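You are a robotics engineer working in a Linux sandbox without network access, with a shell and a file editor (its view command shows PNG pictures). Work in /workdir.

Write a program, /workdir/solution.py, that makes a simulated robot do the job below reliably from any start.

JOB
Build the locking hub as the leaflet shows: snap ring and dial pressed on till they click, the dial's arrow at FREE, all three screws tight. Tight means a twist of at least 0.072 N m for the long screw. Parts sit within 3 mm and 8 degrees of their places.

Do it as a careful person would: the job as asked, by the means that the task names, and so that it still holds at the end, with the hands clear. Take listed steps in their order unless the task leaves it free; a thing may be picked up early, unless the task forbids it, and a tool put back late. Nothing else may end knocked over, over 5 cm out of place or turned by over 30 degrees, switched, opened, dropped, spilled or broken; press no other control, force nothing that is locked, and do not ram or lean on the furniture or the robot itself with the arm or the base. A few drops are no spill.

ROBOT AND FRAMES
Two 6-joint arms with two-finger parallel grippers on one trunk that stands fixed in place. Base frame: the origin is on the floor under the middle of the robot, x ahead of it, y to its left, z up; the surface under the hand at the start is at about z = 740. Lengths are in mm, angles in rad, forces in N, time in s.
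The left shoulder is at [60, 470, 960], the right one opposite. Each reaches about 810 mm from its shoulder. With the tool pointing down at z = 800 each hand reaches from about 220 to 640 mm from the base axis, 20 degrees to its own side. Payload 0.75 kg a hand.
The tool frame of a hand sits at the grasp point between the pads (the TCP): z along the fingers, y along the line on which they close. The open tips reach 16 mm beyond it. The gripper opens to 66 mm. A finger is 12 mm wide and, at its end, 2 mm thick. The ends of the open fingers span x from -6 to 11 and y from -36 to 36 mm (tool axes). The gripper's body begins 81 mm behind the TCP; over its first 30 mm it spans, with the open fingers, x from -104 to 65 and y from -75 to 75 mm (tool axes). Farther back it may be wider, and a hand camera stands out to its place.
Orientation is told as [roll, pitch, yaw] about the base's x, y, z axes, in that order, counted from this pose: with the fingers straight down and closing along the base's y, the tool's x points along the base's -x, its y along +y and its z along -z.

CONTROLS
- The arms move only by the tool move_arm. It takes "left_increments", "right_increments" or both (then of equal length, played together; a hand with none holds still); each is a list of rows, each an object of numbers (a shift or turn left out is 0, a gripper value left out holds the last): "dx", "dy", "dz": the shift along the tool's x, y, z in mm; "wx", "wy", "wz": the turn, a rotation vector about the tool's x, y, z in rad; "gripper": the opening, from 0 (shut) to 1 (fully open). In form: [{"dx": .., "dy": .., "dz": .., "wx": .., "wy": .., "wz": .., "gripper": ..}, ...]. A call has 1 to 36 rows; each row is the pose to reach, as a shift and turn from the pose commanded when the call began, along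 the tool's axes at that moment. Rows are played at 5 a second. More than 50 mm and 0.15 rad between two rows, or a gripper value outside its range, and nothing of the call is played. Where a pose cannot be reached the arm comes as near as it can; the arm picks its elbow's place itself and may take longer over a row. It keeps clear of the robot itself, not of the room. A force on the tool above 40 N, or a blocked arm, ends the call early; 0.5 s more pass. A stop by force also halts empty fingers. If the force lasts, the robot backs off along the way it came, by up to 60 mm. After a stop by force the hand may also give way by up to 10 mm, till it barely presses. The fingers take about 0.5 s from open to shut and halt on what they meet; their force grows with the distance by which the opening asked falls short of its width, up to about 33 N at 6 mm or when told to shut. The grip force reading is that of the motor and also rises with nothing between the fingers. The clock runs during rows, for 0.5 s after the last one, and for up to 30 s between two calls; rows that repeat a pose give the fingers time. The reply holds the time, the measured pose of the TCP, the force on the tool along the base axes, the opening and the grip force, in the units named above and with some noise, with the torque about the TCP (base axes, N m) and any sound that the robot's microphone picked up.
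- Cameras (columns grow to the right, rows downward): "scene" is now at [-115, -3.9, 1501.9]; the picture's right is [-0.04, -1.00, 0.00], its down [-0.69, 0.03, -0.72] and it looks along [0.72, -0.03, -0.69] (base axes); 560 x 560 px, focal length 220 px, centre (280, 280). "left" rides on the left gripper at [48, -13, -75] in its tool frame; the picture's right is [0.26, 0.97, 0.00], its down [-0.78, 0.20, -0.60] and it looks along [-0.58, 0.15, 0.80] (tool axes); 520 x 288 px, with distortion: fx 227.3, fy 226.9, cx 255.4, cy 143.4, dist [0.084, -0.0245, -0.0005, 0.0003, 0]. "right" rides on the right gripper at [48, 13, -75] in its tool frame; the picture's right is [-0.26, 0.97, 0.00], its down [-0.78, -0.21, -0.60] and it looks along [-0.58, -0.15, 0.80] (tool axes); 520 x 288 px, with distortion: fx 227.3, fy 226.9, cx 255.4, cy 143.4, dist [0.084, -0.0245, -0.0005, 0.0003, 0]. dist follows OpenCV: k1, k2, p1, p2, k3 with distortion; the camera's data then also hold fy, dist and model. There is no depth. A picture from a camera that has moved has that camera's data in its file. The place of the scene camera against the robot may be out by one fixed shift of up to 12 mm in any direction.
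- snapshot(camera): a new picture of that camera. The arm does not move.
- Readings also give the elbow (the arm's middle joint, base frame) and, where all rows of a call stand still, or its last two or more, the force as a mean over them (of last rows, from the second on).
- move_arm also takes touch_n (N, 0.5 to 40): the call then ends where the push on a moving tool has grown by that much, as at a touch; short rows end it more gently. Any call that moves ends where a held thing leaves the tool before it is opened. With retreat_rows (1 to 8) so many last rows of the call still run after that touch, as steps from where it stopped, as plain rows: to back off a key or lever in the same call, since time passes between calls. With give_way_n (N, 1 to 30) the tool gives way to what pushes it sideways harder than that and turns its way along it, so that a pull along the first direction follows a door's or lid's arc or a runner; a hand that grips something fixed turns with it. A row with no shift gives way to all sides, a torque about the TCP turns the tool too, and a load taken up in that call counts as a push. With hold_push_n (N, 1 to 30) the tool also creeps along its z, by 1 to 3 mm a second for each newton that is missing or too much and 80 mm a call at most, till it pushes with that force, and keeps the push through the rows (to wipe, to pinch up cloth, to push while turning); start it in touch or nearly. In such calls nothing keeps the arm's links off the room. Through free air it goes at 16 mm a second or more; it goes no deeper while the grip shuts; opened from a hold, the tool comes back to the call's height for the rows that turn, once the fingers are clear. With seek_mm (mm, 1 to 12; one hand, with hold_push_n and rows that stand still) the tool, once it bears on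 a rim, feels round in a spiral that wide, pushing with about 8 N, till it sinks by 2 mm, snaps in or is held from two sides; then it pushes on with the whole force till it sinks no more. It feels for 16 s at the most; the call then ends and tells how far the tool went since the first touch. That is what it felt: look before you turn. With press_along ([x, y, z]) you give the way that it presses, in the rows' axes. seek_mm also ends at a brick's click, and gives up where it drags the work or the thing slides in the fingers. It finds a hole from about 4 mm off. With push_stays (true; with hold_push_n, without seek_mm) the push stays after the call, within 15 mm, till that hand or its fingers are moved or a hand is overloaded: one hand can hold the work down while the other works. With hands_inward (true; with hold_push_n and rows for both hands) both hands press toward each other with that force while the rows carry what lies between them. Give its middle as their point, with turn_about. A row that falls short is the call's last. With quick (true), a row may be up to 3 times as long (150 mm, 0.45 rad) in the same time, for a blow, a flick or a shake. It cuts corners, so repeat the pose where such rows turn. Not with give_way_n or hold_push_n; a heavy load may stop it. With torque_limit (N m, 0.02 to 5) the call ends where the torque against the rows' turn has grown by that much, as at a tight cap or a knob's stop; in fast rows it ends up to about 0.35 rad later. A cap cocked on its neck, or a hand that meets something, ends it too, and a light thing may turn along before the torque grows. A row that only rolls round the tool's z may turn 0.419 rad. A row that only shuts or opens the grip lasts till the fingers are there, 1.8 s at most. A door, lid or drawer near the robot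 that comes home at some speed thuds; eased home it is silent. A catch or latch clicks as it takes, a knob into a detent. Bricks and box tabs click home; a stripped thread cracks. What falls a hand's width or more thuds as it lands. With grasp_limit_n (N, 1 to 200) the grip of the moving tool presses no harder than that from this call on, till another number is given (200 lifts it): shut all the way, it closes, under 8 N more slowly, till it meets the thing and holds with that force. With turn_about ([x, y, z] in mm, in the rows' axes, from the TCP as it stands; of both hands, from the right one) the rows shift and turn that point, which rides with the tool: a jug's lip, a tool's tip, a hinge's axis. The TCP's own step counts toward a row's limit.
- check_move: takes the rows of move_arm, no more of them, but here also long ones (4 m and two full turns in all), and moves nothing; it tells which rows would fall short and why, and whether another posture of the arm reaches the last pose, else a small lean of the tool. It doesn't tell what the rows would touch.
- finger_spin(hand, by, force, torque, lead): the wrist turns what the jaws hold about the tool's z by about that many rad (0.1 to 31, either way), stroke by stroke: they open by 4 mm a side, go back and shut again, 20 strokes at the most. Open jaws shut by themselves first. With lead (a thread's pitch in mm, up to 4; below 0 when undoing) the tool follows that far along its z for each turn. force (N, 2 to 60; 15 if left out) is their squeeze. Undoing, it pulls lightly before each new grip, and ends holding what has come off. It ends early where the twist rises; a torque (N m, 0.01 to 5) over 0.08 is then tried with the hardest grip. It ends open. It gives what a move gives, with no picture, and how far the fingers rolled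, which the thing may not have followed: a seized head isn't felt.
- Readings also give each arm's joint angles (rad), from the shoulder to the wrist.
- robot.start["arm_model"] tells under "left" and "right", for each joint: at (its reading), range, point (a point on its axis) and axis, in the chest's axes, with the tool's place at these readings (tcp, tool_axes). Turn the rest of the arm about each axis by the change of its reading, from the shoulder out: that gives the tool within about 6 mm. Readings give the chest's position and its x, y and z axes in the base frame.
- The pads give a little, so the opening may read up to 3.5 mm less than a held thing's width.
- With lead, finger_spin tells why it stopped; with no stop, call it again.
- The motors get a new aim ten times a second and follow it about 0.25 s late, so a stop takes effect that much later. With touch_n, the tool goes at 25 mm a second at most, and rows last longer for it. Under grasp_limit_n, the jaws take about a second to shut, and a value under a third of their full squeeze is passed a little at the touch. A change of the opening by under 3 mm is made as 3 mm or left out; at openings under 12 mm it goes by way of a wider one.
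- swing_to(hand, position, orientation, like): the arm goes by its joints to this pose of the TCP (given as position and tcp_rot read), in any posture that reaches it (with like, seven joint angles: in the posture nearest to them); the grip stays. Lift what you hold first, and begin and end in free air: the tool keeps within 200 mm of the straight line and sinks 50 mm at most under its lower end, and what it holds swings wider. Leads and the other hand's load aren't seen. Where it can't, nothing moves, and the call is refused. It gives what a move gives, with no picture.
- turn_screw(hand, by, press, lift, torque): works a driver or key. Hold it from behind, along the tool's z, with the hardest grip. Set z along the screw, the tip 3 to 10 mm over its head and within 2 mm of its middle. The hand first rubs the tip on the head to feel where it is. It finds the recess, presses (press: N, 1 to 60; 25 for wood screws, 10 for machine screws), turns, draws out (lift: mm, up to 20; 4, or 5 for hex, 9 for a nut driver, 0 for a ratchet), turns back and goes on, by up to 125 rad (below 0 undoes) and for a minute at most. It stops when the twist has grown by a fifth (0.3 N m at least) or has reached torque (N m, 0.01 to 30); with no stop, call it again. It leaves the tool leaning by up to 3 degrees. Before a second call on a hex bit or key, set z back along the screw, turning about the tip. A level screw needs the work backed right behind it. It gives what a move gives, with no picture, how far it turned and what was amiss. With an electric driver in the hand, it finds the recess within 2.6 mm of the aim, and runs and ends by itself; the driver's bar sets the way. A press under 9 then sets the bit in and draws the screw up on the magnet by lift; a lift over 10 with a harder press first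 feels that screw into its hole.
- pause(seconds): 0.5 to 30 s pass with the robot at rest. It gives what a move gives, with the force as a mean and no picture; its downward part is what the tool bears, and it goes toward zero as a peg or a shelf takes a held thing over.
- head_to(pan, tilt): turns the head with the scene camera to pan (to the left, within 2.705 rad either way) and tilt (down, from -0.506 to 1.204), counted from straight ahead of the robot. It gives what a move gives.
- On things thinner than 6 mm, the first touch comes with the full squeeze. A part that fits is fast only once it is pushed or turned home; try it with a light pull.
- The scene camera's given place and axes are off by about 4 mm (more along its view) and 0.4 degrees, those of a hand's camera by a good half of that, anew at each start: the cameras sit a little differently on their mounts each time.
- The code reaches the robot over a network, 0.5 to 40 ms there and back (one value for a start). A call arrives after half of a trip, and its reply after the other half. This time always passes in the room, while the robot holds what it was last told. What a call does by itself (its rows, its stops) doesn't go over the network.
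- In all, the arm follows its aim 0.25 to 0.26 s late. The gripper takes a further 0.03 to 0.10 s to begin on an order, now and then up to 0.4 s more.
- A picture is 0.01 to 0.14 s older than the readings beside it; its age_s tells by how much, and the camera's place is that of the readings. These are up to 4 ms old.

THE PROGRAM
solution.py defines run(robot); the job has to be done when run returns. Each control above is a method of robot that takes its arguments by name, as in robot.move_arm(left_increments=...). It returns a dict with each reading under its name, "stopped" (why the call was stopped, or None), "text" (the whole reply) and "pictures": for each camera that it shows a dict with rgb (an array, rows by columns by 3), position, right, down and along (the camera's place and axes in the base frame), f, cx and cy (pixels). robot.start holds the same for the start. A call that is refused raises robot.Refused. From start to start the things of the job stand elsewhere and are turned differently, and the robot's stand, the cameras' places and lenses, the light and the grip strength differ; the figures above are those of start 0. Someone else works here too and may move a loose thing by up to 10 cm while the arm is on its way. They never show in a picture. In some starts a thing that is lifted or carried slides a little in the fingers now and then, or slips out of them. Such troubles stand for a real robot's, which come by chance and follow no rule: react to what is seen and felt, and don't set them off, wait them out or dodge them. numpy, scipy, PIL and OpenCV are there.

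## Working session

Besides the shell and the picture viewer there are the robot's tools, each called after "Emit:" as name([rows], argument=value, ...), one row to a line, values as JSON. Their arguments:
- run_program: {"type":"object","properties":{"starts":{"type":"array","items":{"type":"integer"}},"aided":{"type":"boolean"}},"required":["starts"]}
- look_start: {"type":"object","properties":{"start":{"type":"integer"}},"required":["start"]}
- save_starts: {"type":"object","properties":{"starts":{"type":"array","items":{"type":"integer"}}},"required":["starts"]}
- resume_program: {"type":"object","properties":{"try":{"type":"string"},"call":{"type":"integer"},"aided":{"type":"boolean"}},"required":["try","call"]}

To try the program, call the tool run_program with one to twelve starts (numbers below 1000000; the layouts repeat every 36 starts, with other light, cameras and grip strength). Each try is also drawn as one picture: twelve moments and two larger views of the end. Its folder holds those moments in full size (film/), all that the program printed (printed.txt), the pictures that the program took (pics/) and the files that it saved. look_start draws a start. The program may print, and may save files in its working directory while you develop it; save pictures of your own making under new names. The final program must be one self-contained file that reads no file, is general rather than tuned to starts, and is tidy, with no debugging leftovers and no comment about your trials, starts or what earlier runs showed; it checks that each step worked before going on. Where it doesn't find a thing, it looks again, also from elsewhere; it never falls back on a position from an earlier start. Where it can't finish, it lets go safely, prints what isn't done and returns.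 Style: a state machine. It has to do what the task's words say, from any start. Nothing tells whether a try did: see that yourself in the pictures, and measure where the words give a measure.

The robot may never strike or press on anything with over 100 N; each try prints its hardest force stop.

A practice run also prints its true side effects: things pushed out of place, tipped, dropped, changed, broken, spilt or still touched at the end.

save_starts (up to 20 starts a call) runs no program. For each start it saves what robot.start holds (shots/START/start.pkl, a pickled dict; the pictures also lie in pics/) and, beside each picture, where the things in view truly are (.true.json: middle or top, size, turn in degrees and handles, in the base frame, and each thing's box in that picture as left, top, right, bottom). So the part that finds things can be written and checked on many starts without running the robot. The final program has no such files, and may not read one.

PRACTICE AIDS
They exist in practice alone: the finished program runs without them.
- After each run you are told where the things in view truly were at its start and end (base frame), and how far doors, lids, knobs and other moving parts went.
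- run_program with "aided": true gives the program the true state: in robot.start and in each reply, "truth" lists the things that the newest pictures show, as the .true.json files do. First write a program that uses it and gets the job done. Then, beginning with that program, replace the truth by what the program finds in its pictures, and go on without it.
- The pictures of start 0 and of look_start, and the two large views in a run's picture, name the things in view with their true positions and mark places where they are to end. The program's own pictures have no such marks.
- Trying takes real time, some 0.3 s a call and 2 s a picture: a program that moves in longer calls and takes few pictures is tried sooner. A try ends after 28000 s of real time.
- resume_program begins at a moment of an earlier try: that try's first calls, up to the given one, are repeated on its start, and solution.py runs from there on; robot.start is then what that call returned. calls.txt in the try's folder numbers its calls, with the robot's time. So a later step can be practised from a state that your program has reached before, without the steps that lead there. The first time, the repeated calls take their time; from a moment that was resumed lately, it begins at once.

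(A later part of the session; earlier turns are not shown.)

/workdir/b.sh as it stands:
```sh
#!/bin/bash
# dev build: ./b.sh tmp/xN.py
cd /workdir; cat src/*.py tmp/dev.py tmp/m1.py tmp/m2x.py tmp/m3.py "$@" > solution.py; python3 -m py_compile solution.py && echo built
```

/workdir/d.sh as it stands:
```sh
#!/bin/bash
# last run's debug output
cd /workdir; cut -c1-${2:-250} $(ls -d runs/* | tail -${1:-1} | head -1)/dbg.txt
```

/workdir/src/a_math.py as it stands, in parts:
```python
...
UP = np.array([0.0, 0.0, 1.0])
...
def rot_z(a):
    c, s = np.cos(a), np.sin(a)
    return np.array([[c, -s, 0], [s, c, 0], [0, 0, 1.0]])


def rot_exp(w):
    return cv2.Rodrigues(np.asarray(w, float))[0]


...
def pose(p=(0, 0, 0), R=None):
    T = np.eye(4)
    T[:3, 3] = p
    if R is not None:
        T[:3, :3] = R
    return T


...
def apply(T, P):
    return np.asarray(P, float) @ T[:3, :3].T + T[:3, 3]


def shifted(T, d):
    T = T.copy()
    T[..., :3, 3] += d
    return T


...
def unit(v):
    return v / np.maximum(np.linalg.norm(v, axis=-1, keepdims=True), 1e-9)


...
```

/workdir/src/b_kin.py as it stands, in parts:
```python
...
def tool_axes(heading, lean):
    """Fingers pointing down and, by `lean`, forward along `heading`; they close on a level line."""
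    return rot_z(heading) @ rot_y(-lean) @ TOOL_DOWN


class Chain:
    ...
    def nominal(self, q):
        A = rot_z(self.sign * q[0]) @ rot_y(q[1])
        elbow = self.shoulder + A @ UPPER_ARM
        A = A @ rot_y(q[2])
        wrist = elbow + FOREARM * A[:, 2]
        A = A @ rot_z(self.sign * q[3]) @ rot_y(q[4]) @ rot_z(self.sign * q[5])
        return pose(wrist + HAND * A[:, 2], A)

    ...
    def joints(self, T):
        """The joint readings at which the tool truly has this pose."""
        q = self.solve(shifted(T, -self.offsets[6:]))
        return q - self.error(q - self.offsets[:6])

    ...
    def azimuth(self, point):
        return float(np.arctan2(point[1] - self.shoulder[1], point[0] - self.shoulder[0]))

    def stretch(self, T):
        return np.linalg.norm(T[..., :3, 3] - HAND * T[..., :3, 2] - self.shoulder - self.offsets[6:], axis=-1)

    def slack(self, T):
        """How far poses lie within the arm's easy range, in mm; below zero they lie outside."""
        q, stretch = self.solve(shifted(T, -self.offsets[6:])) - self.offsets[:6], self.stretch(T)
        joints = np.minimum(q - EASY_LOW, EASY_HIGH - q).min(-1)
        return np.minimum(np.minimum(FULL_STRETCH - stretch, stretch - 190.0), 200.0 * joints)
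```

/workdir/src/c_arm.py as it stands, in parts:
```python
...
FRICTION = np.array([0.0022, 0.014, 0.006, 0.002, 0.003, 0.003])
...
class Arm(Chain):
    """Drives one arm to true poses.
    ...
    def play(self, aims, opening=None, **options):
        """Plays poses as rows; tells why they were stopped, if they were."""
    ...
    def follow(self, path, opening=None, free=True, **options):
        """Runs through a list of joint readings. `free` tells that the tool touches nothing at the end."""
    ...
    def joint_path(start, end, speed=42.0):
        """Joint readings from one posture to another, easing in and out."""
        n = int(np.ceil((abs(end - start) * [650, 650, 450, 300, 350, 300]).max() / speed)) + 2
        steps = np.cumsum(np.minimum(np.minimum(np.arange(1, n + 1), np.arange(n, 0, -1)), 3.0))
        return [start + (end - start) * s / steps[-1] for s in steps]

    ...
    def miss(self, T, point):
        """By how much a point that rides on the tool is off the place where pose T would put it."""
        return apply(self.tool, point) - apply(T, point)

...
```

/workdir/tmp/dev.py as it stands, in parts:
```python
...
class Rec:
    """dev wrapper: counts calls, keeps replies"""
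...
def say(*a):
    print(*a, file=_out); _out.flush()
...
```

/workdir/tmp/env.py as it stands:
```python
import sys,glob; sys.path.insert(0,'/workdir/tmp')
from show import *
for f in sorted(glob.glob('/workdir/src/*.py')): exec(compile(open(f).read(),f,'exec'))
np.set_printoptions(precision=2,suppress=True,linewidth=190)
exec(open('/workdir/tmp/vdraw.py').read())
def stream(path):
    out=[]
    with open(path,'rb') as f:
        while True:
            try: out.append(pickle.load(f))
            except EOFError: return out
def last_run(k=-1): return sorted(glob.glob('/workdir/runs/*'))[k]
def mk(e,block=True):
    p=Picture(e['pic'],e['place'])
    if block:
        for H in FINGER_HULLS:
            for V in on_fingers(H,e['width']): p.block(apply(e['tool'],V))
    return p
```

```bash
cd /workdir && ./d.sh 1 200
```

```text
PLAN hub body right moves 1 2.11 [60.    0.6   0.    2.11] 0.0
pick hub body pic 0 score 0.75 [10.14  0.43  2.64  0.12  0.26 -0.36] at [ 460.68 -180.96  742.64] truth [([451.0, -184.0, 757.0], -75.0, 0, [740.0, 774.0])]
   second pic 1 score 0.71 [-1.07 -0.21 -0.18  0.09  0.24  0.3 ] at [ 459.7  -181.44  742.46]
  miss [-0.13 -0.46  0.54]
  width 14.8 force 27.8 moved [0.4  0.14 0.31 0.03 0.11 0.05]
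  hand pic 2 score 0.68 seen 175 w 14.8 moved [ 0.2 -0.6  0.6  0.2 -0.4 -0.8] at [ 458.2 -183.1  763.6] tilt 0.5 yaw 13.7 truth [([449.0, -186.0, 777.0], -75.0, 0, [760.0, 794.0])]
CHECKPOINT h6 call 361
  post left [ 78.98  -0.4    0.75 260.  ]
  base right pic 3 score 0.92 seen 36 [ 0.8  1.3  1.1  0.  -0.   0. ]
  base left pic 4 score 0.33 seen 264 [ 1.6  1.  -0.3 -0.1  0.   0. ]
  hand score 0.36 seen 350 w 14.8 moved [ 0.  -0.   0.   0.1 -0.  -0.4] rel [-2.2 -3.1 34.3] tilt 0.9 yaw -0.7 truth [([542.0, 32.0, 820.0], -89.0, 1, [802.0, 837.0])]
  hover 3 [0.15 0.17 8.38]
    push 0 lat [-2.08 -1.68] z 15.1 rot [-0.5  0.2 -0.2] F [-14.   0.  -2.] w 14.8 
    push 0 lat [ 0.47 -0.84] z 12.0 rot [-0.2 -0.2  0.2] F [-15.   1.   3.] w 15.2 
    push 0 lat [ 1.12 -0.4 ] z 11.3 rot [-0.1 -0.1  0.2] F [-13.   0.   5.] w 15.2 
    push 3 lat [1.43 0.24] z 10.6 rot [ 0.  -0.2 -0. ] F [-2.  1.  3.] w 15.2 
  base right pic 5 score 0.84 seen 45 [ 0.1  0.  -0.   0.1  0.1 -0. ]
  base left pic 6 score 0.43 seen 205 [-1.  -1.5  0.7  0.  -0.1 -0. ]
  hand score 0.40 seen 336 w 15.2 moved [-1.5 -3.6  2.5 -0.8 -1.  -1.6] rel [ 0.  -1.1 14.2] tilt 1.5 yaw -1.6 truth [([546.0, 36.0, 799.0], -89.0, 2, [780.0, 818.0])]
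  engaged? [ 0.03 -1.13 14.23 -0.78 -1.3  -1.59]
  hover 0 [0.38 0.31 4.86]
    push 0 lat [1.05 0.03] z 17.8 rot [ 0.5 -0.2 -0.1] F [ 1. -0.  1.] w 14.8 
    push 3 lat [0.31 0.14] z 16.8 rot [-0.  -0.6  0.6] F [-7.  0.  3.] w 14.8 
    push 0 lat [0.85 0.23] z 16.9 rot [-0.2 -0.5  0.5] F [-13.   1.   3.] w 14.8 
    push 3 lat [1.53 0.42] z 16.7 rot [ 0.1 -0.4  0.6] F [0. 1. 3.] w 14.8 
  base right pic 7 score 0.85 seen 36 [-0.2  0.3  0.1 -0.   0.   0. ]
  base left pic 8 score 0.41 seen 212 [-1.2 -1.6  0.6  0.  -0.1 -0. ]
  hand score 0.43 seen 327 w 14.8 moved [ 0.9  0.2  0.2 -0.3 -1.1  0.2] rel [ 1.9  1.3 16.8] tilt 1.4 yaw 0.7 truth [([547.0, 39.0, 802.0], -87.0, 1, [784.0, 820.0])]
  engaged? [ 1.89  1.26 16.76 -0.09 -1.4   0.74]
  hover 3 [ 1.78 -0.24  7.27]
    push 0 lat [ 3.59 -0.16] z 22.4 rot [ 0.5 -0.2 -0. ] F [ 3. -0. -1.] w 15.2 
    push 3 lat [ 0.78 -0.58] z 17.6 rot [-0.   0.  -0.1] F [ 3.  0. -1.] w 14.8 
    push 0 lat [ 2.38 -1.06] z 17.2 rot [ 0.2 -0.6  0.1] F [ 1. -0.  3.] w 14.8 
    push 3 lat [ 2.22 -1.24] z 16.9 rot [-0.  -0.7  0.5] F [-2.  1.  4.] w 14.8 
  base right pic 9 score 0.87 seen 36 [-0.1 -0.1  0.2  0.   0.1 -0. ]
  base left pic 10 score 0.40 seen 211 [-0.9 -1.9  0.7  0.  -0.1 -0. ]
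  hand score 0.41 seen 329 w 14.8 moved [-0.1 -1.1  0.9 -0.4 -0.6  1.6] rel [ 2.2  0.1 17.7] tilt 1.4 yaw 2.1 truth [([547.0, 38.0, 802.0], -87.0, 1, [785.0, 820.0])]
  engaged? [ 2.22  0.06 17.71 -0.52 -1.33  2.08]
  hover 3 [ 2.16 -0.04  9.34]
    push 0 lat [ 0.82 -0.5 ] z 22.2 rot [ 0.3 -0.2 -0. ] F [ 2. -0. -1.] w 14.8 
    push 3 lat [-2.69 -1.77] z 16.3 rot [-0.5  0.4  0.1] F [-7.  0.  1.] w 15.2 
    push 0 lat [-0.57 -2.19] z 16.1 rot [-0.   0.2 -0.3] F [-16.   1.   5.] w 15.2 
    push 3 lat [-1.28 -1.57] z 12.0 rot [ 0.   0.4 -0.5] F [ 2. -0.  0.] w 15.2 
    push 0 lat [-1.55 -1.74] z 8.4 rot [-0.1  0.2 -0.1] F [-11.   0.   1.] w 15.2 
  base right pic 11 score 0.87 seen 43 [-0.6 -0.1  0.4  0.   0.  -0. ]
  base left pic 12 score 0.34 seen 206 [ 0.2  0.6 -0.5 -0.1  0.   0. ]
  hand score 0.42 seen 317 w 15.2 moved [-1.4 -2.4  1.9  0.1 -0.3  0.8] rel [-0.7 -4.8 10. ] tilt 0.0 yaw 0.8 truth [([546.0, 35.0, 793.0], -89.0, 1, [774.0, 811.0])]
  engaged? [-0.68 -4.77  9.98 -0.04 -0.02  0.77]
    push 0 lat [ 1.82 -2.25] z 21.3 rot [ 0.3 -0.6  0.1] F [-14.  -0.   1.] w 14.8 
    push 3 lat [ 0.45 -1.59] z 21.1 rot [-0.1 -0.  -0.2] F [-14.   0.  -0.] w 14.8 
CHECKPOINT i6 call 437
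  base left pic 13 score 0.29 seen 264 [ 0.5  0.9 -0.5 -0.1  0.1  0. ]
  base right pic 14 score 0.37 seen 121 [-0.3  0.6  0.3  0.1  0.1 -0. ]
  after score 0.27 rel [-2.5 -0.8 10.  -1.2 -1.8 -1.8] truth [([543.0, 39.0, 797.0], -89.0, 13, [770.0, 824.0])]
CHECKPOINT p6 call 443
PLAN clutch ring right moves 1 1.83 [210.     0.66   0.     1.83] 3.141592653589793
pick clutch ring pic 15 score 0.41 [-8.57 -6.8   1.13  0.03 -0.02  0.6 ] at [ 415.87 -304.78  741.13] truth [([405.0, -306.0, 747.0], 58.0, 0, [740.0, 754.0])]
   second pic 16 score 0.35 [ 1.95  0.06  0.87 -0.11 -0.06 -0.77] at [ 414.18 -303.82  742.01]
  miss [ 0.33  0.23 -0.48]
  width 58.1 force 27.8 moved [-0.31  0.1   0.11  0.03 -0.01  0.18]
  hand pic 17 score 0.46 seen 75 w 58.1 moved [-0.3 -0.2  0.8 -0.7  0.8 -0.2] at [ 414.9 -303.9  767.9] tilt 1.2 yaw 147.2 truth [([406.0, -306.0, 772.0], 58.0, 0, [765.0, 779.0])]
CHECKPOINT h7 call 454
  post left [ 81.69  -0.8    0.75 235.  ]
  base right pic 18 score 0.19 seen 108 [-0.3 -0.1 -0.2  0.   0.  -0. ]
  base left pic 19 score 0.36 seen 278 [ 1.   3.4  0.8 -0.1 -0.2 -0.2]
  hand score 0.38 seen 124 w 58.1 moved [ 0.5 -0.1  1.   0.2 -0.6 -2.5] rel [-5.1  3.1 42.2] tilt 1.3 yaw 178.1 truth [([539.0, 37.0, 817.0], 91.0, 1, [809.0, 825.0])]
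  hover 3 [0.56 0.07 9.14]
    push 0 lat [-1.31  0.32] z 36.2 rot [-0.   0.1  0.1] F [-11.  -0.  -0.] w 58.1 
    push 0 lat [ 0.24 -0.08] z 34.5 rot [0.1 0.1 0. ] F [-2.  1.  3.] w 58.1 
    push 3 lat [1.48 0.1 ] z 34.0 rot [ 0.6  0.  -0.3] F [-0.  1.  4.] w 58.1 
  base right pic 20 score 0.65 seen 103 [ 0.9 -0.3 -0.1  0.2  0.2  0.1]
  base left pic 21 score 0.74 seen 170 [-0.6 -0.8  1.1 -0.  -0.  -0.2]
  hand score 0.52 seen 115 w 58.1 moved [-0.2  0.  -0.  -0.6  1.1  0.1] rel [-0.2  1.4 33.9] tilt 1.7 yaw 179.7 truth [([544.0, 35.0, 810.0], 93.0, 2, [802.0, 819.0])]
  engaged? [ 0.17 -1.43  7.89 -1.08  1.26 -0.29]
  hover 3 [0.77 0.99 7.73]
    push 0 lat [1.2  0.19] z 37.5 rot [ 0.5 -0.1  0. ] F [-14.  -0.  -1.] w 58.1 
    push 0 lat [ 2.02 -0.53] z 35.2 rot [ 0.4  0.  -0.1] F [-14.  -0.   0.] w 58.1 
    push 3 lat [ 2.18 -0.76] z 34.7 rot [ 0.1 -0.1  0.1] F [-13.  -0.   3.] w 58.1 
  base right pic 22 score 0.54 seen 119 [ 0.1 -0.4  0.1  0.2  0.1  0.1]
  base left pic 23 score 0.73 seen 172 [-0.9 -0.5  1.6 -0.  -0.1 -0.1]
  hand score 0.43 seen 115 w 58.1 moved [ 0.2  0.2  0.   0.6 -0.7 -0.2] rel [ 2.8  1.  34.6] tilt 0.9 yaw 180.0 truth [([547.0, 35.0, 811.0], 94.0, 0, [804.0, 818.0])]
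  engaged? [-2.76 -0.97  8.61  0.5  -0.71 -0.04]
  hover 0 [ 0.56 -0.05  5.42]
    push 0 lat [0.04 0.36] z 35.5 rot [ 0.2 -0.3  0.2] F [-5. -1. -1.] w 58.1 
    push 0 lat [-0.86 -0.57] z 34.6 rot [-0.1 -0.1 -0.1] F [-13.  -1.   3.] w 58.1 
    push 3 lat [-0.16 -0.28] z 34.2 rot [ 0.1 -0.  -0.3] F [-13.  -0.   4.] w 58.1 
  base right pic 24 score 0.65 seen 96 [ 0.5 -0.4  0.3  0.2  0.2  0.1]
  base left pic 25 score 0.73 seen 171 [-0.8 -0.6  2.   0.  -0.1 -0.2]
  hand score 0.51 seen 118 w 58.1 moved [ 0.1  0.3  0.2 -0.1  0.9  1.5] rel [-0.5 -0.5 34.3] tilt 1.0 yaw -178.8 truth [([544.0, 34.0, 811.0], 94.0, 2, [802.0, 819.0])]
  engaged? [ 0.46  0.53  8.27 -0.15  1.02  1.22]
  hover 3 [ 2.   -2.1   8.18]
    push 0 lat [ 0.45 -2.69] z 37.9 rot [ 0.1 -0.2 -0.3] F [ 4. -0.  0.] w 58.1 
    push 0 lat [ 0.28 -2.76] z 34.9 rot [ 0.2 -0.4 -0.2] F [5. 0. 2.] w 58.1 
    push 0 lat [ 0.87 -2.59] z 34.8 rot [ 0.4 -0.5 -0.1] F [2. 0. 4.] w 58.1 
    push 3 lat [-0.14 -2.62] z 34.6 rot [-0.3 -0.6  0.3] F [-7. -1.  4.] w 58.1 
  base right pic 26 score 0.62 seen 95 [ 0.5 -0.5  0.   0.2  0.1  0.1]
  base left pic 27 score 0.73 seen 172 [-0.6 -0.5  2.6  0.  -0.1 -0.2]
  hand score 0.50 seen 111 w 58.1 moved [ 0.4  0.3  0.   0.8 -1.2  0.3] rel [ 1.5 -2.1 34.9] tilt 1.2 yaw -179.5 truth [([546.0, 33.0, 811.0], 93.0, 0, [804.0, 818.0])]
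  engaged? [-1.46  2.13  8.86  1.04 -0.64  0.5 ]
    push 0 lat [-2.44 -0.04] z 36.7 rot [-0.6  0.1  0.3] F [16.  1. -5.] w 58.1 
    push 0 lat [-0.95  0.41] z 35.2 rot [ 0.1 -0.2  0.2] F [ 4.  0. -0.] w 58.1 
    push 3 lat [-1.3   0.36] z 34.6 rot [ 0.1 -0.2  0.2] F [-1.  1.  2.] w 58.1 
CHECKPOINT i7 call 525
  base left pic 28 score 0.34 seen 407 [-1.2  2.1 -0.1 -0.  -0.  -0.2]
  base right pic 29 score 0.62 seen 289 [ 1.2 -0.8  0.3  0.3  0.2  0.2]
  after score 0.51 rel [ -0.4  -0.8  30.8  -0.1   2.5 178.1] truth [([545.0, 34.0, 803.0], 91.0, 0, [796.0, 810.0])]
CHECKPOINT p7 call 531
```

```bash
cd /workdir
for f in 5 6 7 8; do echo "--- x$f"; cat tmp/x$f.py; done; cat tmp/plot.py | head -30
```

```text
--- x5
def run(robot):
    robot=Rec(robot); rng=np.random.default_rng(1); out=[]
    arm=Arm(robot,'left'); out.append((arm.command.copy(),{k:v for k,v in robot.start.items() if k not in('pictures','truth')},0,'start'))
    def go(qs,tag):
        r=arm.play([arm.nominal(q) for q in qs]); out.append((arm.command.copy(),dict(arm.reply),len(qs),tag))
    q=arm.q.copy()
    go([q]*4,'still')
    for T in (pose([540,60,860],tool_axes(-0.1,0.5)),pose([420,300,830],tool_axes(0.3,0.0))):
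        g=arm.joints(T); go(arm.joint_path(q,g),'travel'); q=g
        go([q]*5,'still'); go([q]*5,'still')
        for j in range(6):
            amp=[0.004,0.012,0.008,0.008,0.008,0.008][j]
            for k in (1,2,3,4,3,2,1,0,-1,-2,-1,0):
                d=np.zeros(6); d[j]=amp*k*0.75; go([q+d]*3,'j%d'%j)
        for k in range(15):
            go([q+rng.normal(size=6)*0.015]*3,'rand')
    _pk.dump(out,open('fr.pkl','wb'))
--- x6
def run(robot):
    robot=Rec(robot); w=restore(robot,'/workdir/runs/013_start9/ck_cal.pkl'); prep(w)
    part=w.parts[0]
    _, arm, G, turn, info = direct(w,part)[0]
    pick(w, arm, part, G)
    goal = bring(w, arm, turn)
    w.goal=goal; checkpoint(w,'hover')
    h=arm.held
    for off in ((0,0),(2,0),(0,2),(-2,0),(0,-3)):
        tip = h.pose[:3, 3]
        at = lambda z,o=(0,0): shifted(goal, [o[0],o[1],z - part.home[2, 3]]) @ inv(h.pose)
        arm.descend(at(2,off), tip, 0.8)
        say('over',off,arm.miss(at(0),tip))
        t0=arm.reply['t']
        down=list(map(float,-arm.tool[2,:3]))
        r=arm.play([arm.command]*3,hold_push_n=10,seek_mm=4,press_along=down)
        say('  seek',r,arm.miss(at(0),tip),'F',arm.force,'t',arm.reply['t']-t0,extra(arm.reply))
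        check(w,arm)
        arm.goal=arm.q.copy()
        for k in range(6):
            arm.play([shifted(arm.command,UP*8)]*2); say('   up',arm.miss(at(0),tip),arm.force)
            if arm.miss(at(0),tip)[2]>8: break
        arm.command=arm.nominal(arm.q)
        arm.line(at(14),5.0); arm.line(at(14),5.0)
        check(w,arm)
--- x7
def run(robot):
    robot=Rec(robot); rng=np.random.default_rng(1); out=[]
    def jac(arm,q):
        T=arm.nominal(q); J=np.zeros((6,6))
        for j in range(6):
            d=np.zeros(6); d[j]=1e-5; S=arm.nominal(q+d); J[:3,j]=(S[:3,3]-T[:3,3])/1e-5/1000; J[3:,j]=rot_log(S[:3,:3]@T[:3,:3].T)/1e-5
        return J
    K=np.array([80,80,80,20,20,10.])
    for side,poses in (('left',(pose([400,440,790],tool_axes(0.6,0.1)),pose([640,440,790],tool_axes(0.7,0.45)))),('right',(pose([440,-470,790],tool_axes(-0.7,0.3)),))):
        arm=Arm(robot,side); q=arm.q.copy()
        def go(qs,tag):
            r=arm.play([arm.nominal(q) for q in qs],0); out.append((side,arm.command.copy(),dict(arm.reply),len(qs),tag)); return r
        for T in poses:
            g=arm.joints(shifted(T,UP*130)); go(arm.joint_path(q,g),'travel'); q=g
            path=arm.line_path(arm.nominal(q),T,15); go(path,'down'); q=path[-1]
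            z=790; last=arm.tool[2,3]
            while z>715:
                z-=6; q=arm.joints(shifted(T,UP*(z-790))); go([q]*2,'step')
                if arm.tool[2,3]-z>9: break
            q0=arm.q.copy(); J=jac(arm,q0); prev=q
            for k in range(22):
                fz=min(4+1.0*k,18); F=np.array([*(rng.uniform(-.35,.35,2)*fz),-fz,0,0,0])
                aim=q0+J.T@F/K+np.r_[0,0,0,0,0,rng.normal()*0.03]
                if arm.slack(arm.nominal(aim))<-8: continue
                if go([prev+(aim-prev)*s for s in (.3,.7,1)]+[aim]*5,'press'): break
                prev=aim
            go([prev+(q0-prev)*s for s in (.3,.7,1)],'relax')
            path=arm.line_path(arm.nominal(q0),shifted(T,UP*130),15); go(path,'up'); q=path[-1]
    _pk.dump(out,open('fr.pkl','wb'))
--- x8
def jacobian(arm,q,point):
    T=arm.nominal(q); J=np.zeros((6,6))
    for j in range(6):
        S=arm.nominal(q+1e-5*np.eye(6)[j]); J[:,j]=np.r_[apply(S,point)-apply(T,point),rot_log(S[:3,:3]@T[:3,:3].T)]/1e-5
    return J
def run(robot):
    robot=Rec(robot); rng=np.random.default_rng(2); out=[]
    tip=np.array([12.,0,30])
    for side in ('left','right'):
        arm=Arm(robot,side); s=arm.sign
        for k in range(14):
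            while True:
                p=np.array([rng.uniform(420,590),rng.uniform(-330,-100)*s if k%2 else -s*rng.uniform(-20,110),rng.uniform(880,900)])
                T=pose(p,tool_axes(arm.azimuth(p)+rng.uniform(-.7,.7),rng.uniform(0.1,0.65)))
                if 5<arm.slack(T)<45 and arm.slack(shifted(T,UP*40))>0: break
            for mode in ('old','mono','inc'):
                arm.follow(arm.joint_path(arm.q,arm.joints(shifted(T,UP*40+np.r_[rng.normal(size=2)*8,0]))) if mode=='old' else arm.line_path(arm.tool,shifted(T,UP*40+np.r_[rng.normal(size=2)*3,0]),15))
                errs=[]
                if mode=='old':
                    arm.descend(shifted(T,UP*4),tip,0.5); errs.append(arm.miss(shifted(T,UP*4),tip))
                    arm.line(T,5.0); errs.append(arm.miss(T,tip))
                elif mode=='mono':
                    for h in (29,23,17,11,5,0):
                        arm.line(shifted(T,UP*h),6.5); errs.append(arm.miss(shifted(T,UP*h),tip))
                else:
                    for h in (29,23):
                        arm.line(shifted(T,UP*h),6.5); errs.append(arm.miss(shifted(T,UP*h),tip))
                    for h in (17,11,5,0):
                        G=shifted(T,UP*h); J=jacobian(arm,arm.q,tip)
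                        e=np.r_[-arm.miss(G,tip),rot_log(G[:3,:3]@arm.tool[:3,:3].T)]
                        W=np.array([1/.2,1/.2,1/.8,1/.006,1/.006,1/.006]); C=np.array([1/.02,1/.05,1/.002,1/.002,1/.05,1/.002])
                        dq=np.linalg.lstsq(np.vstack([J*W[:,None],np.diag(C)]),np.r_[e*W,np.zeros(6)],rcond=None)[0]
                        way=np.where(abs(dq)>REVERSAL*[.6,1,1,1,1,1],np.sign(dq),arm.way)
                        aim=arm.solve(arm.command)+dq+FRICTION*(way-arm.way); arm.way=way
                        arm.play([arm.nominal(aim)]); errs.append(arm.miss(G,tip))
                az=arm.azimuth(p)
                out.append((side,mode,np.array(errs)@rot_z(az),norm(rot_log(T[:3,:3]@arm.tool[:3,:3].T))))
        arm.follow(arm.joint_path(arm.q,arm.joints(pose([300,-400*s,980],tool_axes(.2*s,0)))))
    for mode in ('old','mono','inc'):
        E=np.array([o[2] for o in out if o[1]==mode]); say(mode,'rot',np.mean([o[3] for o in out if o[1]==mode])); say(np.sqrt((E**2).mean(0))); say('mean',E[:,-1].mean(0),'last',np.sort(np.hypot(E[:,-1,0],E[:,-1,1])))
import cv2,numpy as np
COL=[(255,0,0),(0,0,255),(0,150,0),(200,120,0),(150,0,150),(0,150,150)]
def plot(series,w=900,h=300,title='',xs=None):
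    im=np.full((h,w,3),255,np.uint8); lo=min(np.nanmin(s) for s in series); hi=max(np.nanmax(s) for s in series)+1e-9
    Y=lambda v:(h-15-(np.array(v)-lo)/(hi-lo)*(h-35))
    if lo<0<hi: cv2.line(im,(0,int(Y(0))),(w,int(Y(0))),(200,200,200),1)
    for s,c in zip(series,COL):
        x=np.linspace(45,w-5,len(s)) if xs is None else 45+(np.array(xs)-min(xs))/(max(xs)-min(xs))*(w-50)
        P=np.c_[x,Y(s)].astype(np.int32); cv2.polylines(im,[P],False,c,1,cv2.LINE_AA)
        for p in P: cv2.circle(im,tuple(map(int,p)),2,c,-1)
    for v in (lo,(lo+hi)/2,hi): cv2.putText(im,'%.3g'%v,(2,int(Y(v))+4),0,.4,(0,0,0),1)
    cv2.putText(im,title,(60,14),0,.5,(0,0,0),1); return im
```

```bash
cd /workdir && python3 tmp/fv.py - 3,4,5,6,11,12,20,21,24 220
```

```text
(no output)
```

View /workdir/tmp/v.png

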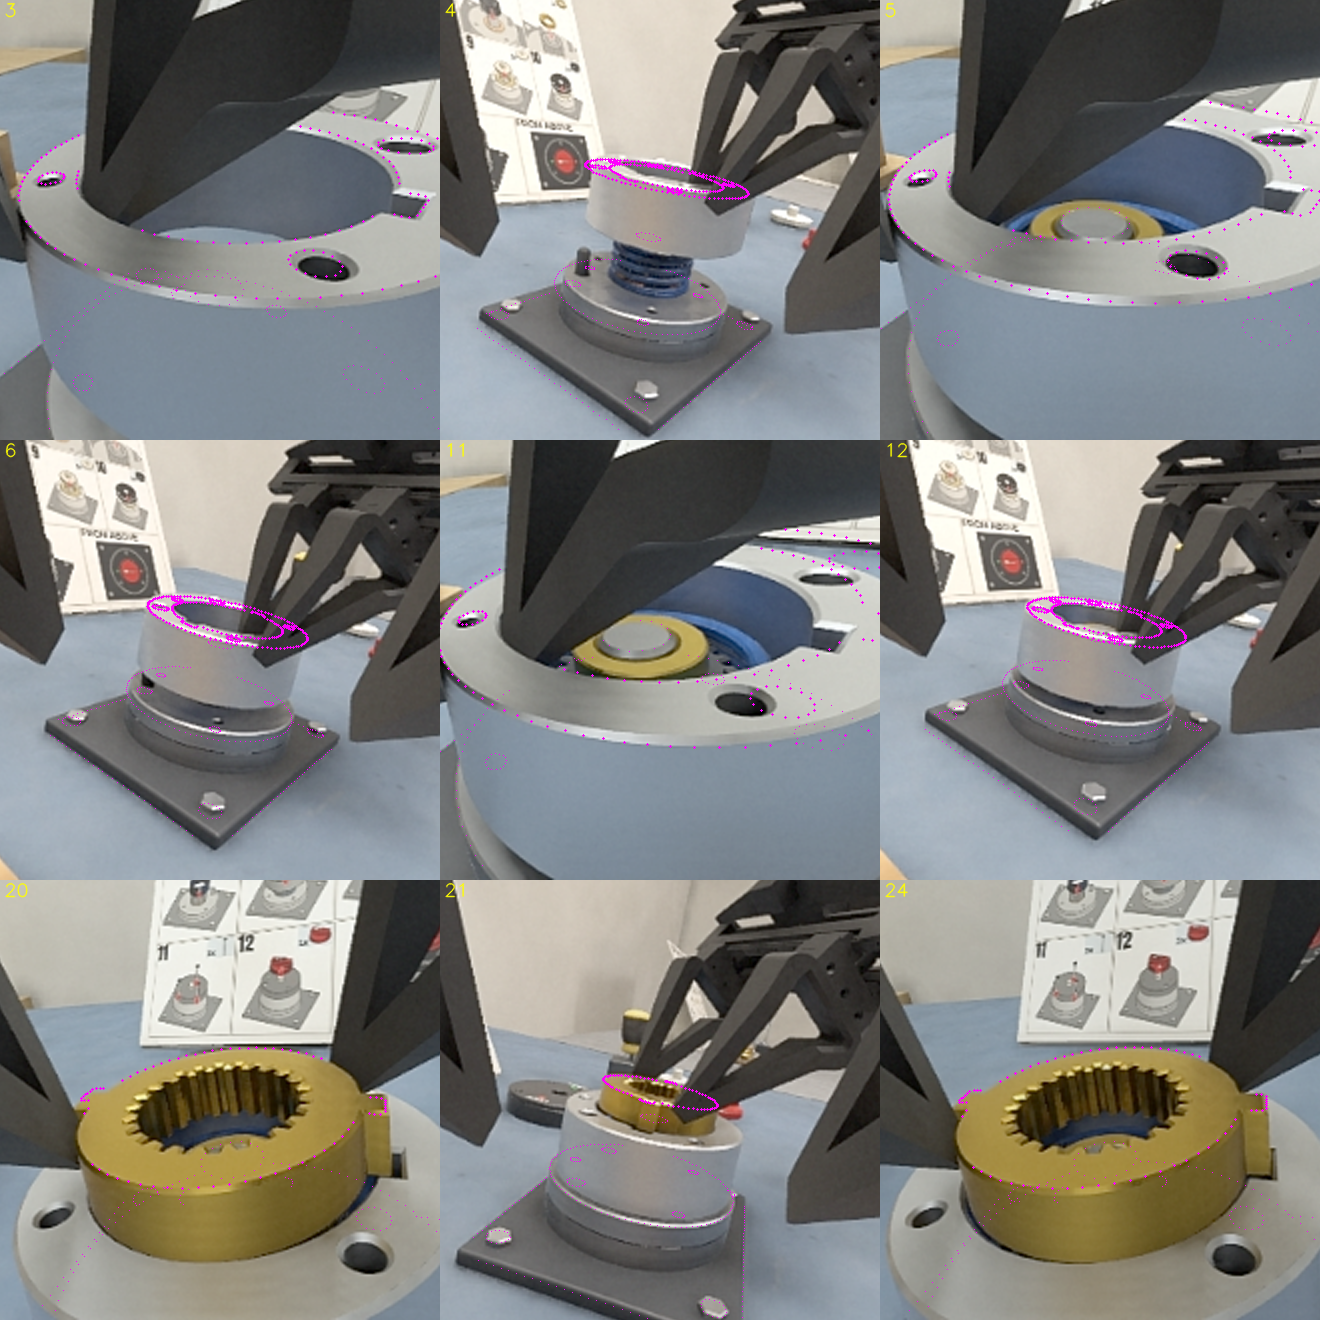

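```bash
cd /workdir && cat > tmp/x11.py <<'E'
import itertools
TURNS=[np.array(v,float) for v in itertools.product((-1,0,1),repeat=3)]
def lead_in(arm,T,tip,h,ang,least=np.array([4,18,15,12,15])*1e-3):
    q=arm.joints(T); c=apply(T,tip); best=None
    for v in TURNS:
        R=rot_exp(unit(v)*ang); S=pose(c+UP*h+R@(T[:3,3]-c),R@T[:3,:3])
        if arm.stretch(S)>602: continue
        d=q-arm.joints(S); m=np.minimum(abs(d[:5])/least,1.3); m=m.min()+0.2*m.mean()
        if best is None or m>best[0]: best=(m,d)
    return best
def run(robot):
    robot=Rec(robot); rng=np.random.default_rng(2); out=[]
    tip=np.array([12.,0,30])
    modes={'a':(14,0.03,2,0),'b':(14,0.03,1,0),'c':(14,0.03,4,0),'d':(22,0.05,2,0),'e':(14,0.0,2,0)}
    for side in ('left','right'):
        arm=Arm(robot,side); s=arm.sign
        for k in range(7):
            while True:
                p=np.array([rng.uniform(420,590),rng.uniform(-330,-100)*s if k%3==1 else -s*rng.uniform(-40,110),rng.uniform(880,900)])
                T=pose(p,tool_axes(arm.azimuth(p)+rng.uniform(-.7,.7),rng.uniform(0.1,0.7)))
                if 8<arm.slack(T)<45 and arm.slack(shifted(T,UP*40))>0: break
            arm.follow(arm.joint_path(arm.q,arm.joints(shifted(T,UP*20))))
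            for mode,(h,ang,rows,_) in modes.items():
                m,d=lead_in(arm,T,tip,h,ang); bias=FRICTION*np.sign(d); errs=[]; dq=[]
                for rep in range(5):
                    G=shifted(T,UP*(-5 if rep==4 else 0)); g=arm.joints(G); start=arm.joints(T)-d+bias-2*FRICTION*np.sign(d)
                    arm.play([arm.nominal(start)]*3+[arm.nominal(start+(g+bias-start)*(i+1)/rows) for i in range(rows)]+[arm.nominal(g+bias)]*1)
                    errs.append(arm.miss(G,tip)); dq.append(arm.q-g); bias=bias-(arm.q-g)*(1 if rep==0 else 0.6)
                out.append((side,mode,np.array(errs)@rot_z(arm.azimuth(p)),np.array(dq),m,d,bias,arm.stretch(T)))
            arm.goal=arm.q.copy()
        arm.follow(arm.joint_path(arm.q,arm.joints(pose([300,-400*s,980],tool_axes(.2*s,0)))))
    _pk.dump(out,open('fr.pkl','wb'))
    for mode in modes:
        E=np.array([o[2] for o in out if o[1]==mode]); Q=np.array([o[3] for o in out if o[1]==mode])*1e3
        say(mode,modes[mode],'m',np.mean([o[4] for o in out if o[1]==mode])); say(np.c_[np.sqrt((E**2).mean(0)),np.sqrt((Q**2).mean(0))])
E
./b.sh tmp/x11.py
```

```text
built
```

Emit:
run_program(starts=[9], aided=true)

```text
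start 9: the program ran to its end; ended at 659 s after 366 calls; force stops 0; side effects: none; picture: runs/029_start9/film.png
truly, at the start (base frame, mm): dowel pin middle [529.0, 403.0, 753.0], turned 177.0 degrees; dowel pin middle [682.0, 215.0, 753.0], turned 69.0 degrees; bronze thrust washer middle [436.0, 285.0, 766.0], turned -92.0 degrees; drive gear middle [412.0, 28.0, 750.0], turned -52.0 degrees; return spring middle [472.0, 133.0, 753.0], turned 32.0 degrees; hub body middle [451.0, -184.0, 757.0], turned -75.0 degrees; clutch ring middle [405.0, -306.0, 747.0], turned 58.0 degrees; nylon cam middle [590.0, -383.0, 753.0], turned 74.0 degrees; hub cover middle [661.0, -126.0, 750.0], turned 86.0 degrees; snap ring middle [429.0, 216.0, 767.0], turned -92.0 degrees; long screw middle [597.0, 320.0, 784.0], turned -85.0 degrees; long screw middle [601.0, 280.0, 784.0], turned -85.0 degrees; long screw middle [604.0, 240.0, 784.0], turned -85.0 degrees; hub dial middle [519.0, -293.0, 752.0], turned -135.0 degrees; gear board middle [470.0, 274.0, 753.0], turned -92.0 degrees; long screw holder middle [601.0, 280.0, 766.0], turned -85.0 degrees
truly, at the end (base frame, mm): dowel pin middle [529.0, 403.0, 753.0], turned 177.0 degrees; dowel pin middle [682.0, 215.0, 753.0], turned 69.0 degrees; bronze thrust washer middle [436.0, 285.0, 766.0], turned -92.0 degrees; drive gear middle [412.0, 28.0, 750.0], turned -52.0 degrees; return spring middle [472.0, 133.0, 753.0], turned 32.0 degrees; hub body middle [451.0, -184.0, 757.0], turned -75.0 degrees; clutch ring middle [405.0, -306.0, 747.0], turned 58.0 degrees; nylon cam middle [590.0, -383.0, 753.0], turned 74.0 degrees; hub cover middle [661.0, -126.0, 750.0], turned 86.0 degrees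; snap ring middle [429.0, 216.0, 767.0], turned -92.0 degrees; long screw middle [597.0, 320.0, 784.0], turned -85.0 degrees; long screw middle [601.0, 280.0, 784.0], turned -85.0 degrees; long screw middle [604.0, 240.0, 784.0], turned -85.0 degrees; hub dial middle [519.0, -293.0, 752.0], turned -135.0 degrees; gear board middle [470.0, 274.0, 753.0], turned -92.0 degrees; long screw holder middle [601.0, 280.0, 766.0], turned -85.0 degrees
```

```bash
cd /workdir && ./d.sh 1 200
```

```text
a (14, 0.03, 2, 0) m 1.3980219968879217
[[0.82 0.9  1.73 2.12 5.13 8.03 4.29 6.18 4.67]
 [0.95 0.85 1.15 1.92 4.06 8.04 4.98 6.97 5.87]
 [0.67 0.66 1.19 1.6  3.11 7.17 3.53 6.76 3.97]
 [0.61 0.74 0.61 2.42 3.66 6.76 7.19 5.62 6.68]
 [0.71 0.82 0.91 1.92 4.52 9.22 4.43 7.31 4.27]]
b (14, 0.03, 1, 0) m 1.3980219968879217
[[ 0.93  1.12  1.89  2.49  5.53  9.07  5.22  7.37  5.27]
 [ 0.69  0.81  0.85  2.46  3.47  4.14  5.66  5.1   7.69]
 [ 0.53  0.71  0.9   1.77  3.89  7.    4.13  5.91  5.15]
 [ 0.9   0.78  0.98  1.58  4.74 10.1   3.43  8.03  3.75]
 [ 0.57  0.77  0.86  1.45  3.91  7.4   4.01  5.87  3.97]]
c (14, 0.03, 4, 0) m 1.3980219968879217
[[ 0.68  0.94  1.74  1.87  6.29 11.74  5.4   9.37  5.79]
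 [ 0.39  0.54  0.81  1.97  3.19  6.19  6.05  5.92  6.35]
 [ 0.66  0.5   0.58  1.33  4.16  8.75  3.55  6.54  4.28]
 [ 0.55  0.42  0.67  0.75  4.1   8.08  3.3   6.64  3.2 ]
 [ 0.46  0.55  0.6   0.99  3.75  7.22  3.13  5.34  2.69]]
d (22, 0.05, 2, 0) m 1.5599999999999998
[[ 0.9   0.99  2.37  2.1   7.05  8.4   5.46  6.49  6.12]
 [ 0.78  1.23  0.96  3.05  4.78  7.    7.37  5.6   7.96]
 [ 0.75  0.89  0.79  1.94  2.8   5.52  2.66  5.84  3.55]
 [ 0.7   0.98  0.63  2.43  4.48  8.07  4.11  5.81  5.38]
 [ 0.91  0.75  0.9   1.85  6.1  11.44  5.74  8.6   7.47]]
e (14, 0.0, 2, 0) m 0.1402880350127255
[[ 1.16  1.04  1.97  1.51  5.31 10.92  2.77  6.42  3.99]
 [ 0.92  0.88  1.89  1.37  5.83 10.09  2.55  6.64  4.77]
 [ 0.79  0.85  2.29  1.11  4.36  7.57  4.64  5.44  5.63]
 [ 1.    0.65  1.55  1.01  3.96  7.96  2.72  4.98  2.8 ]
 [ 0.68  0.75  0.9   1.05  3.69  6.91  3.53  5.04  4.93]]
```

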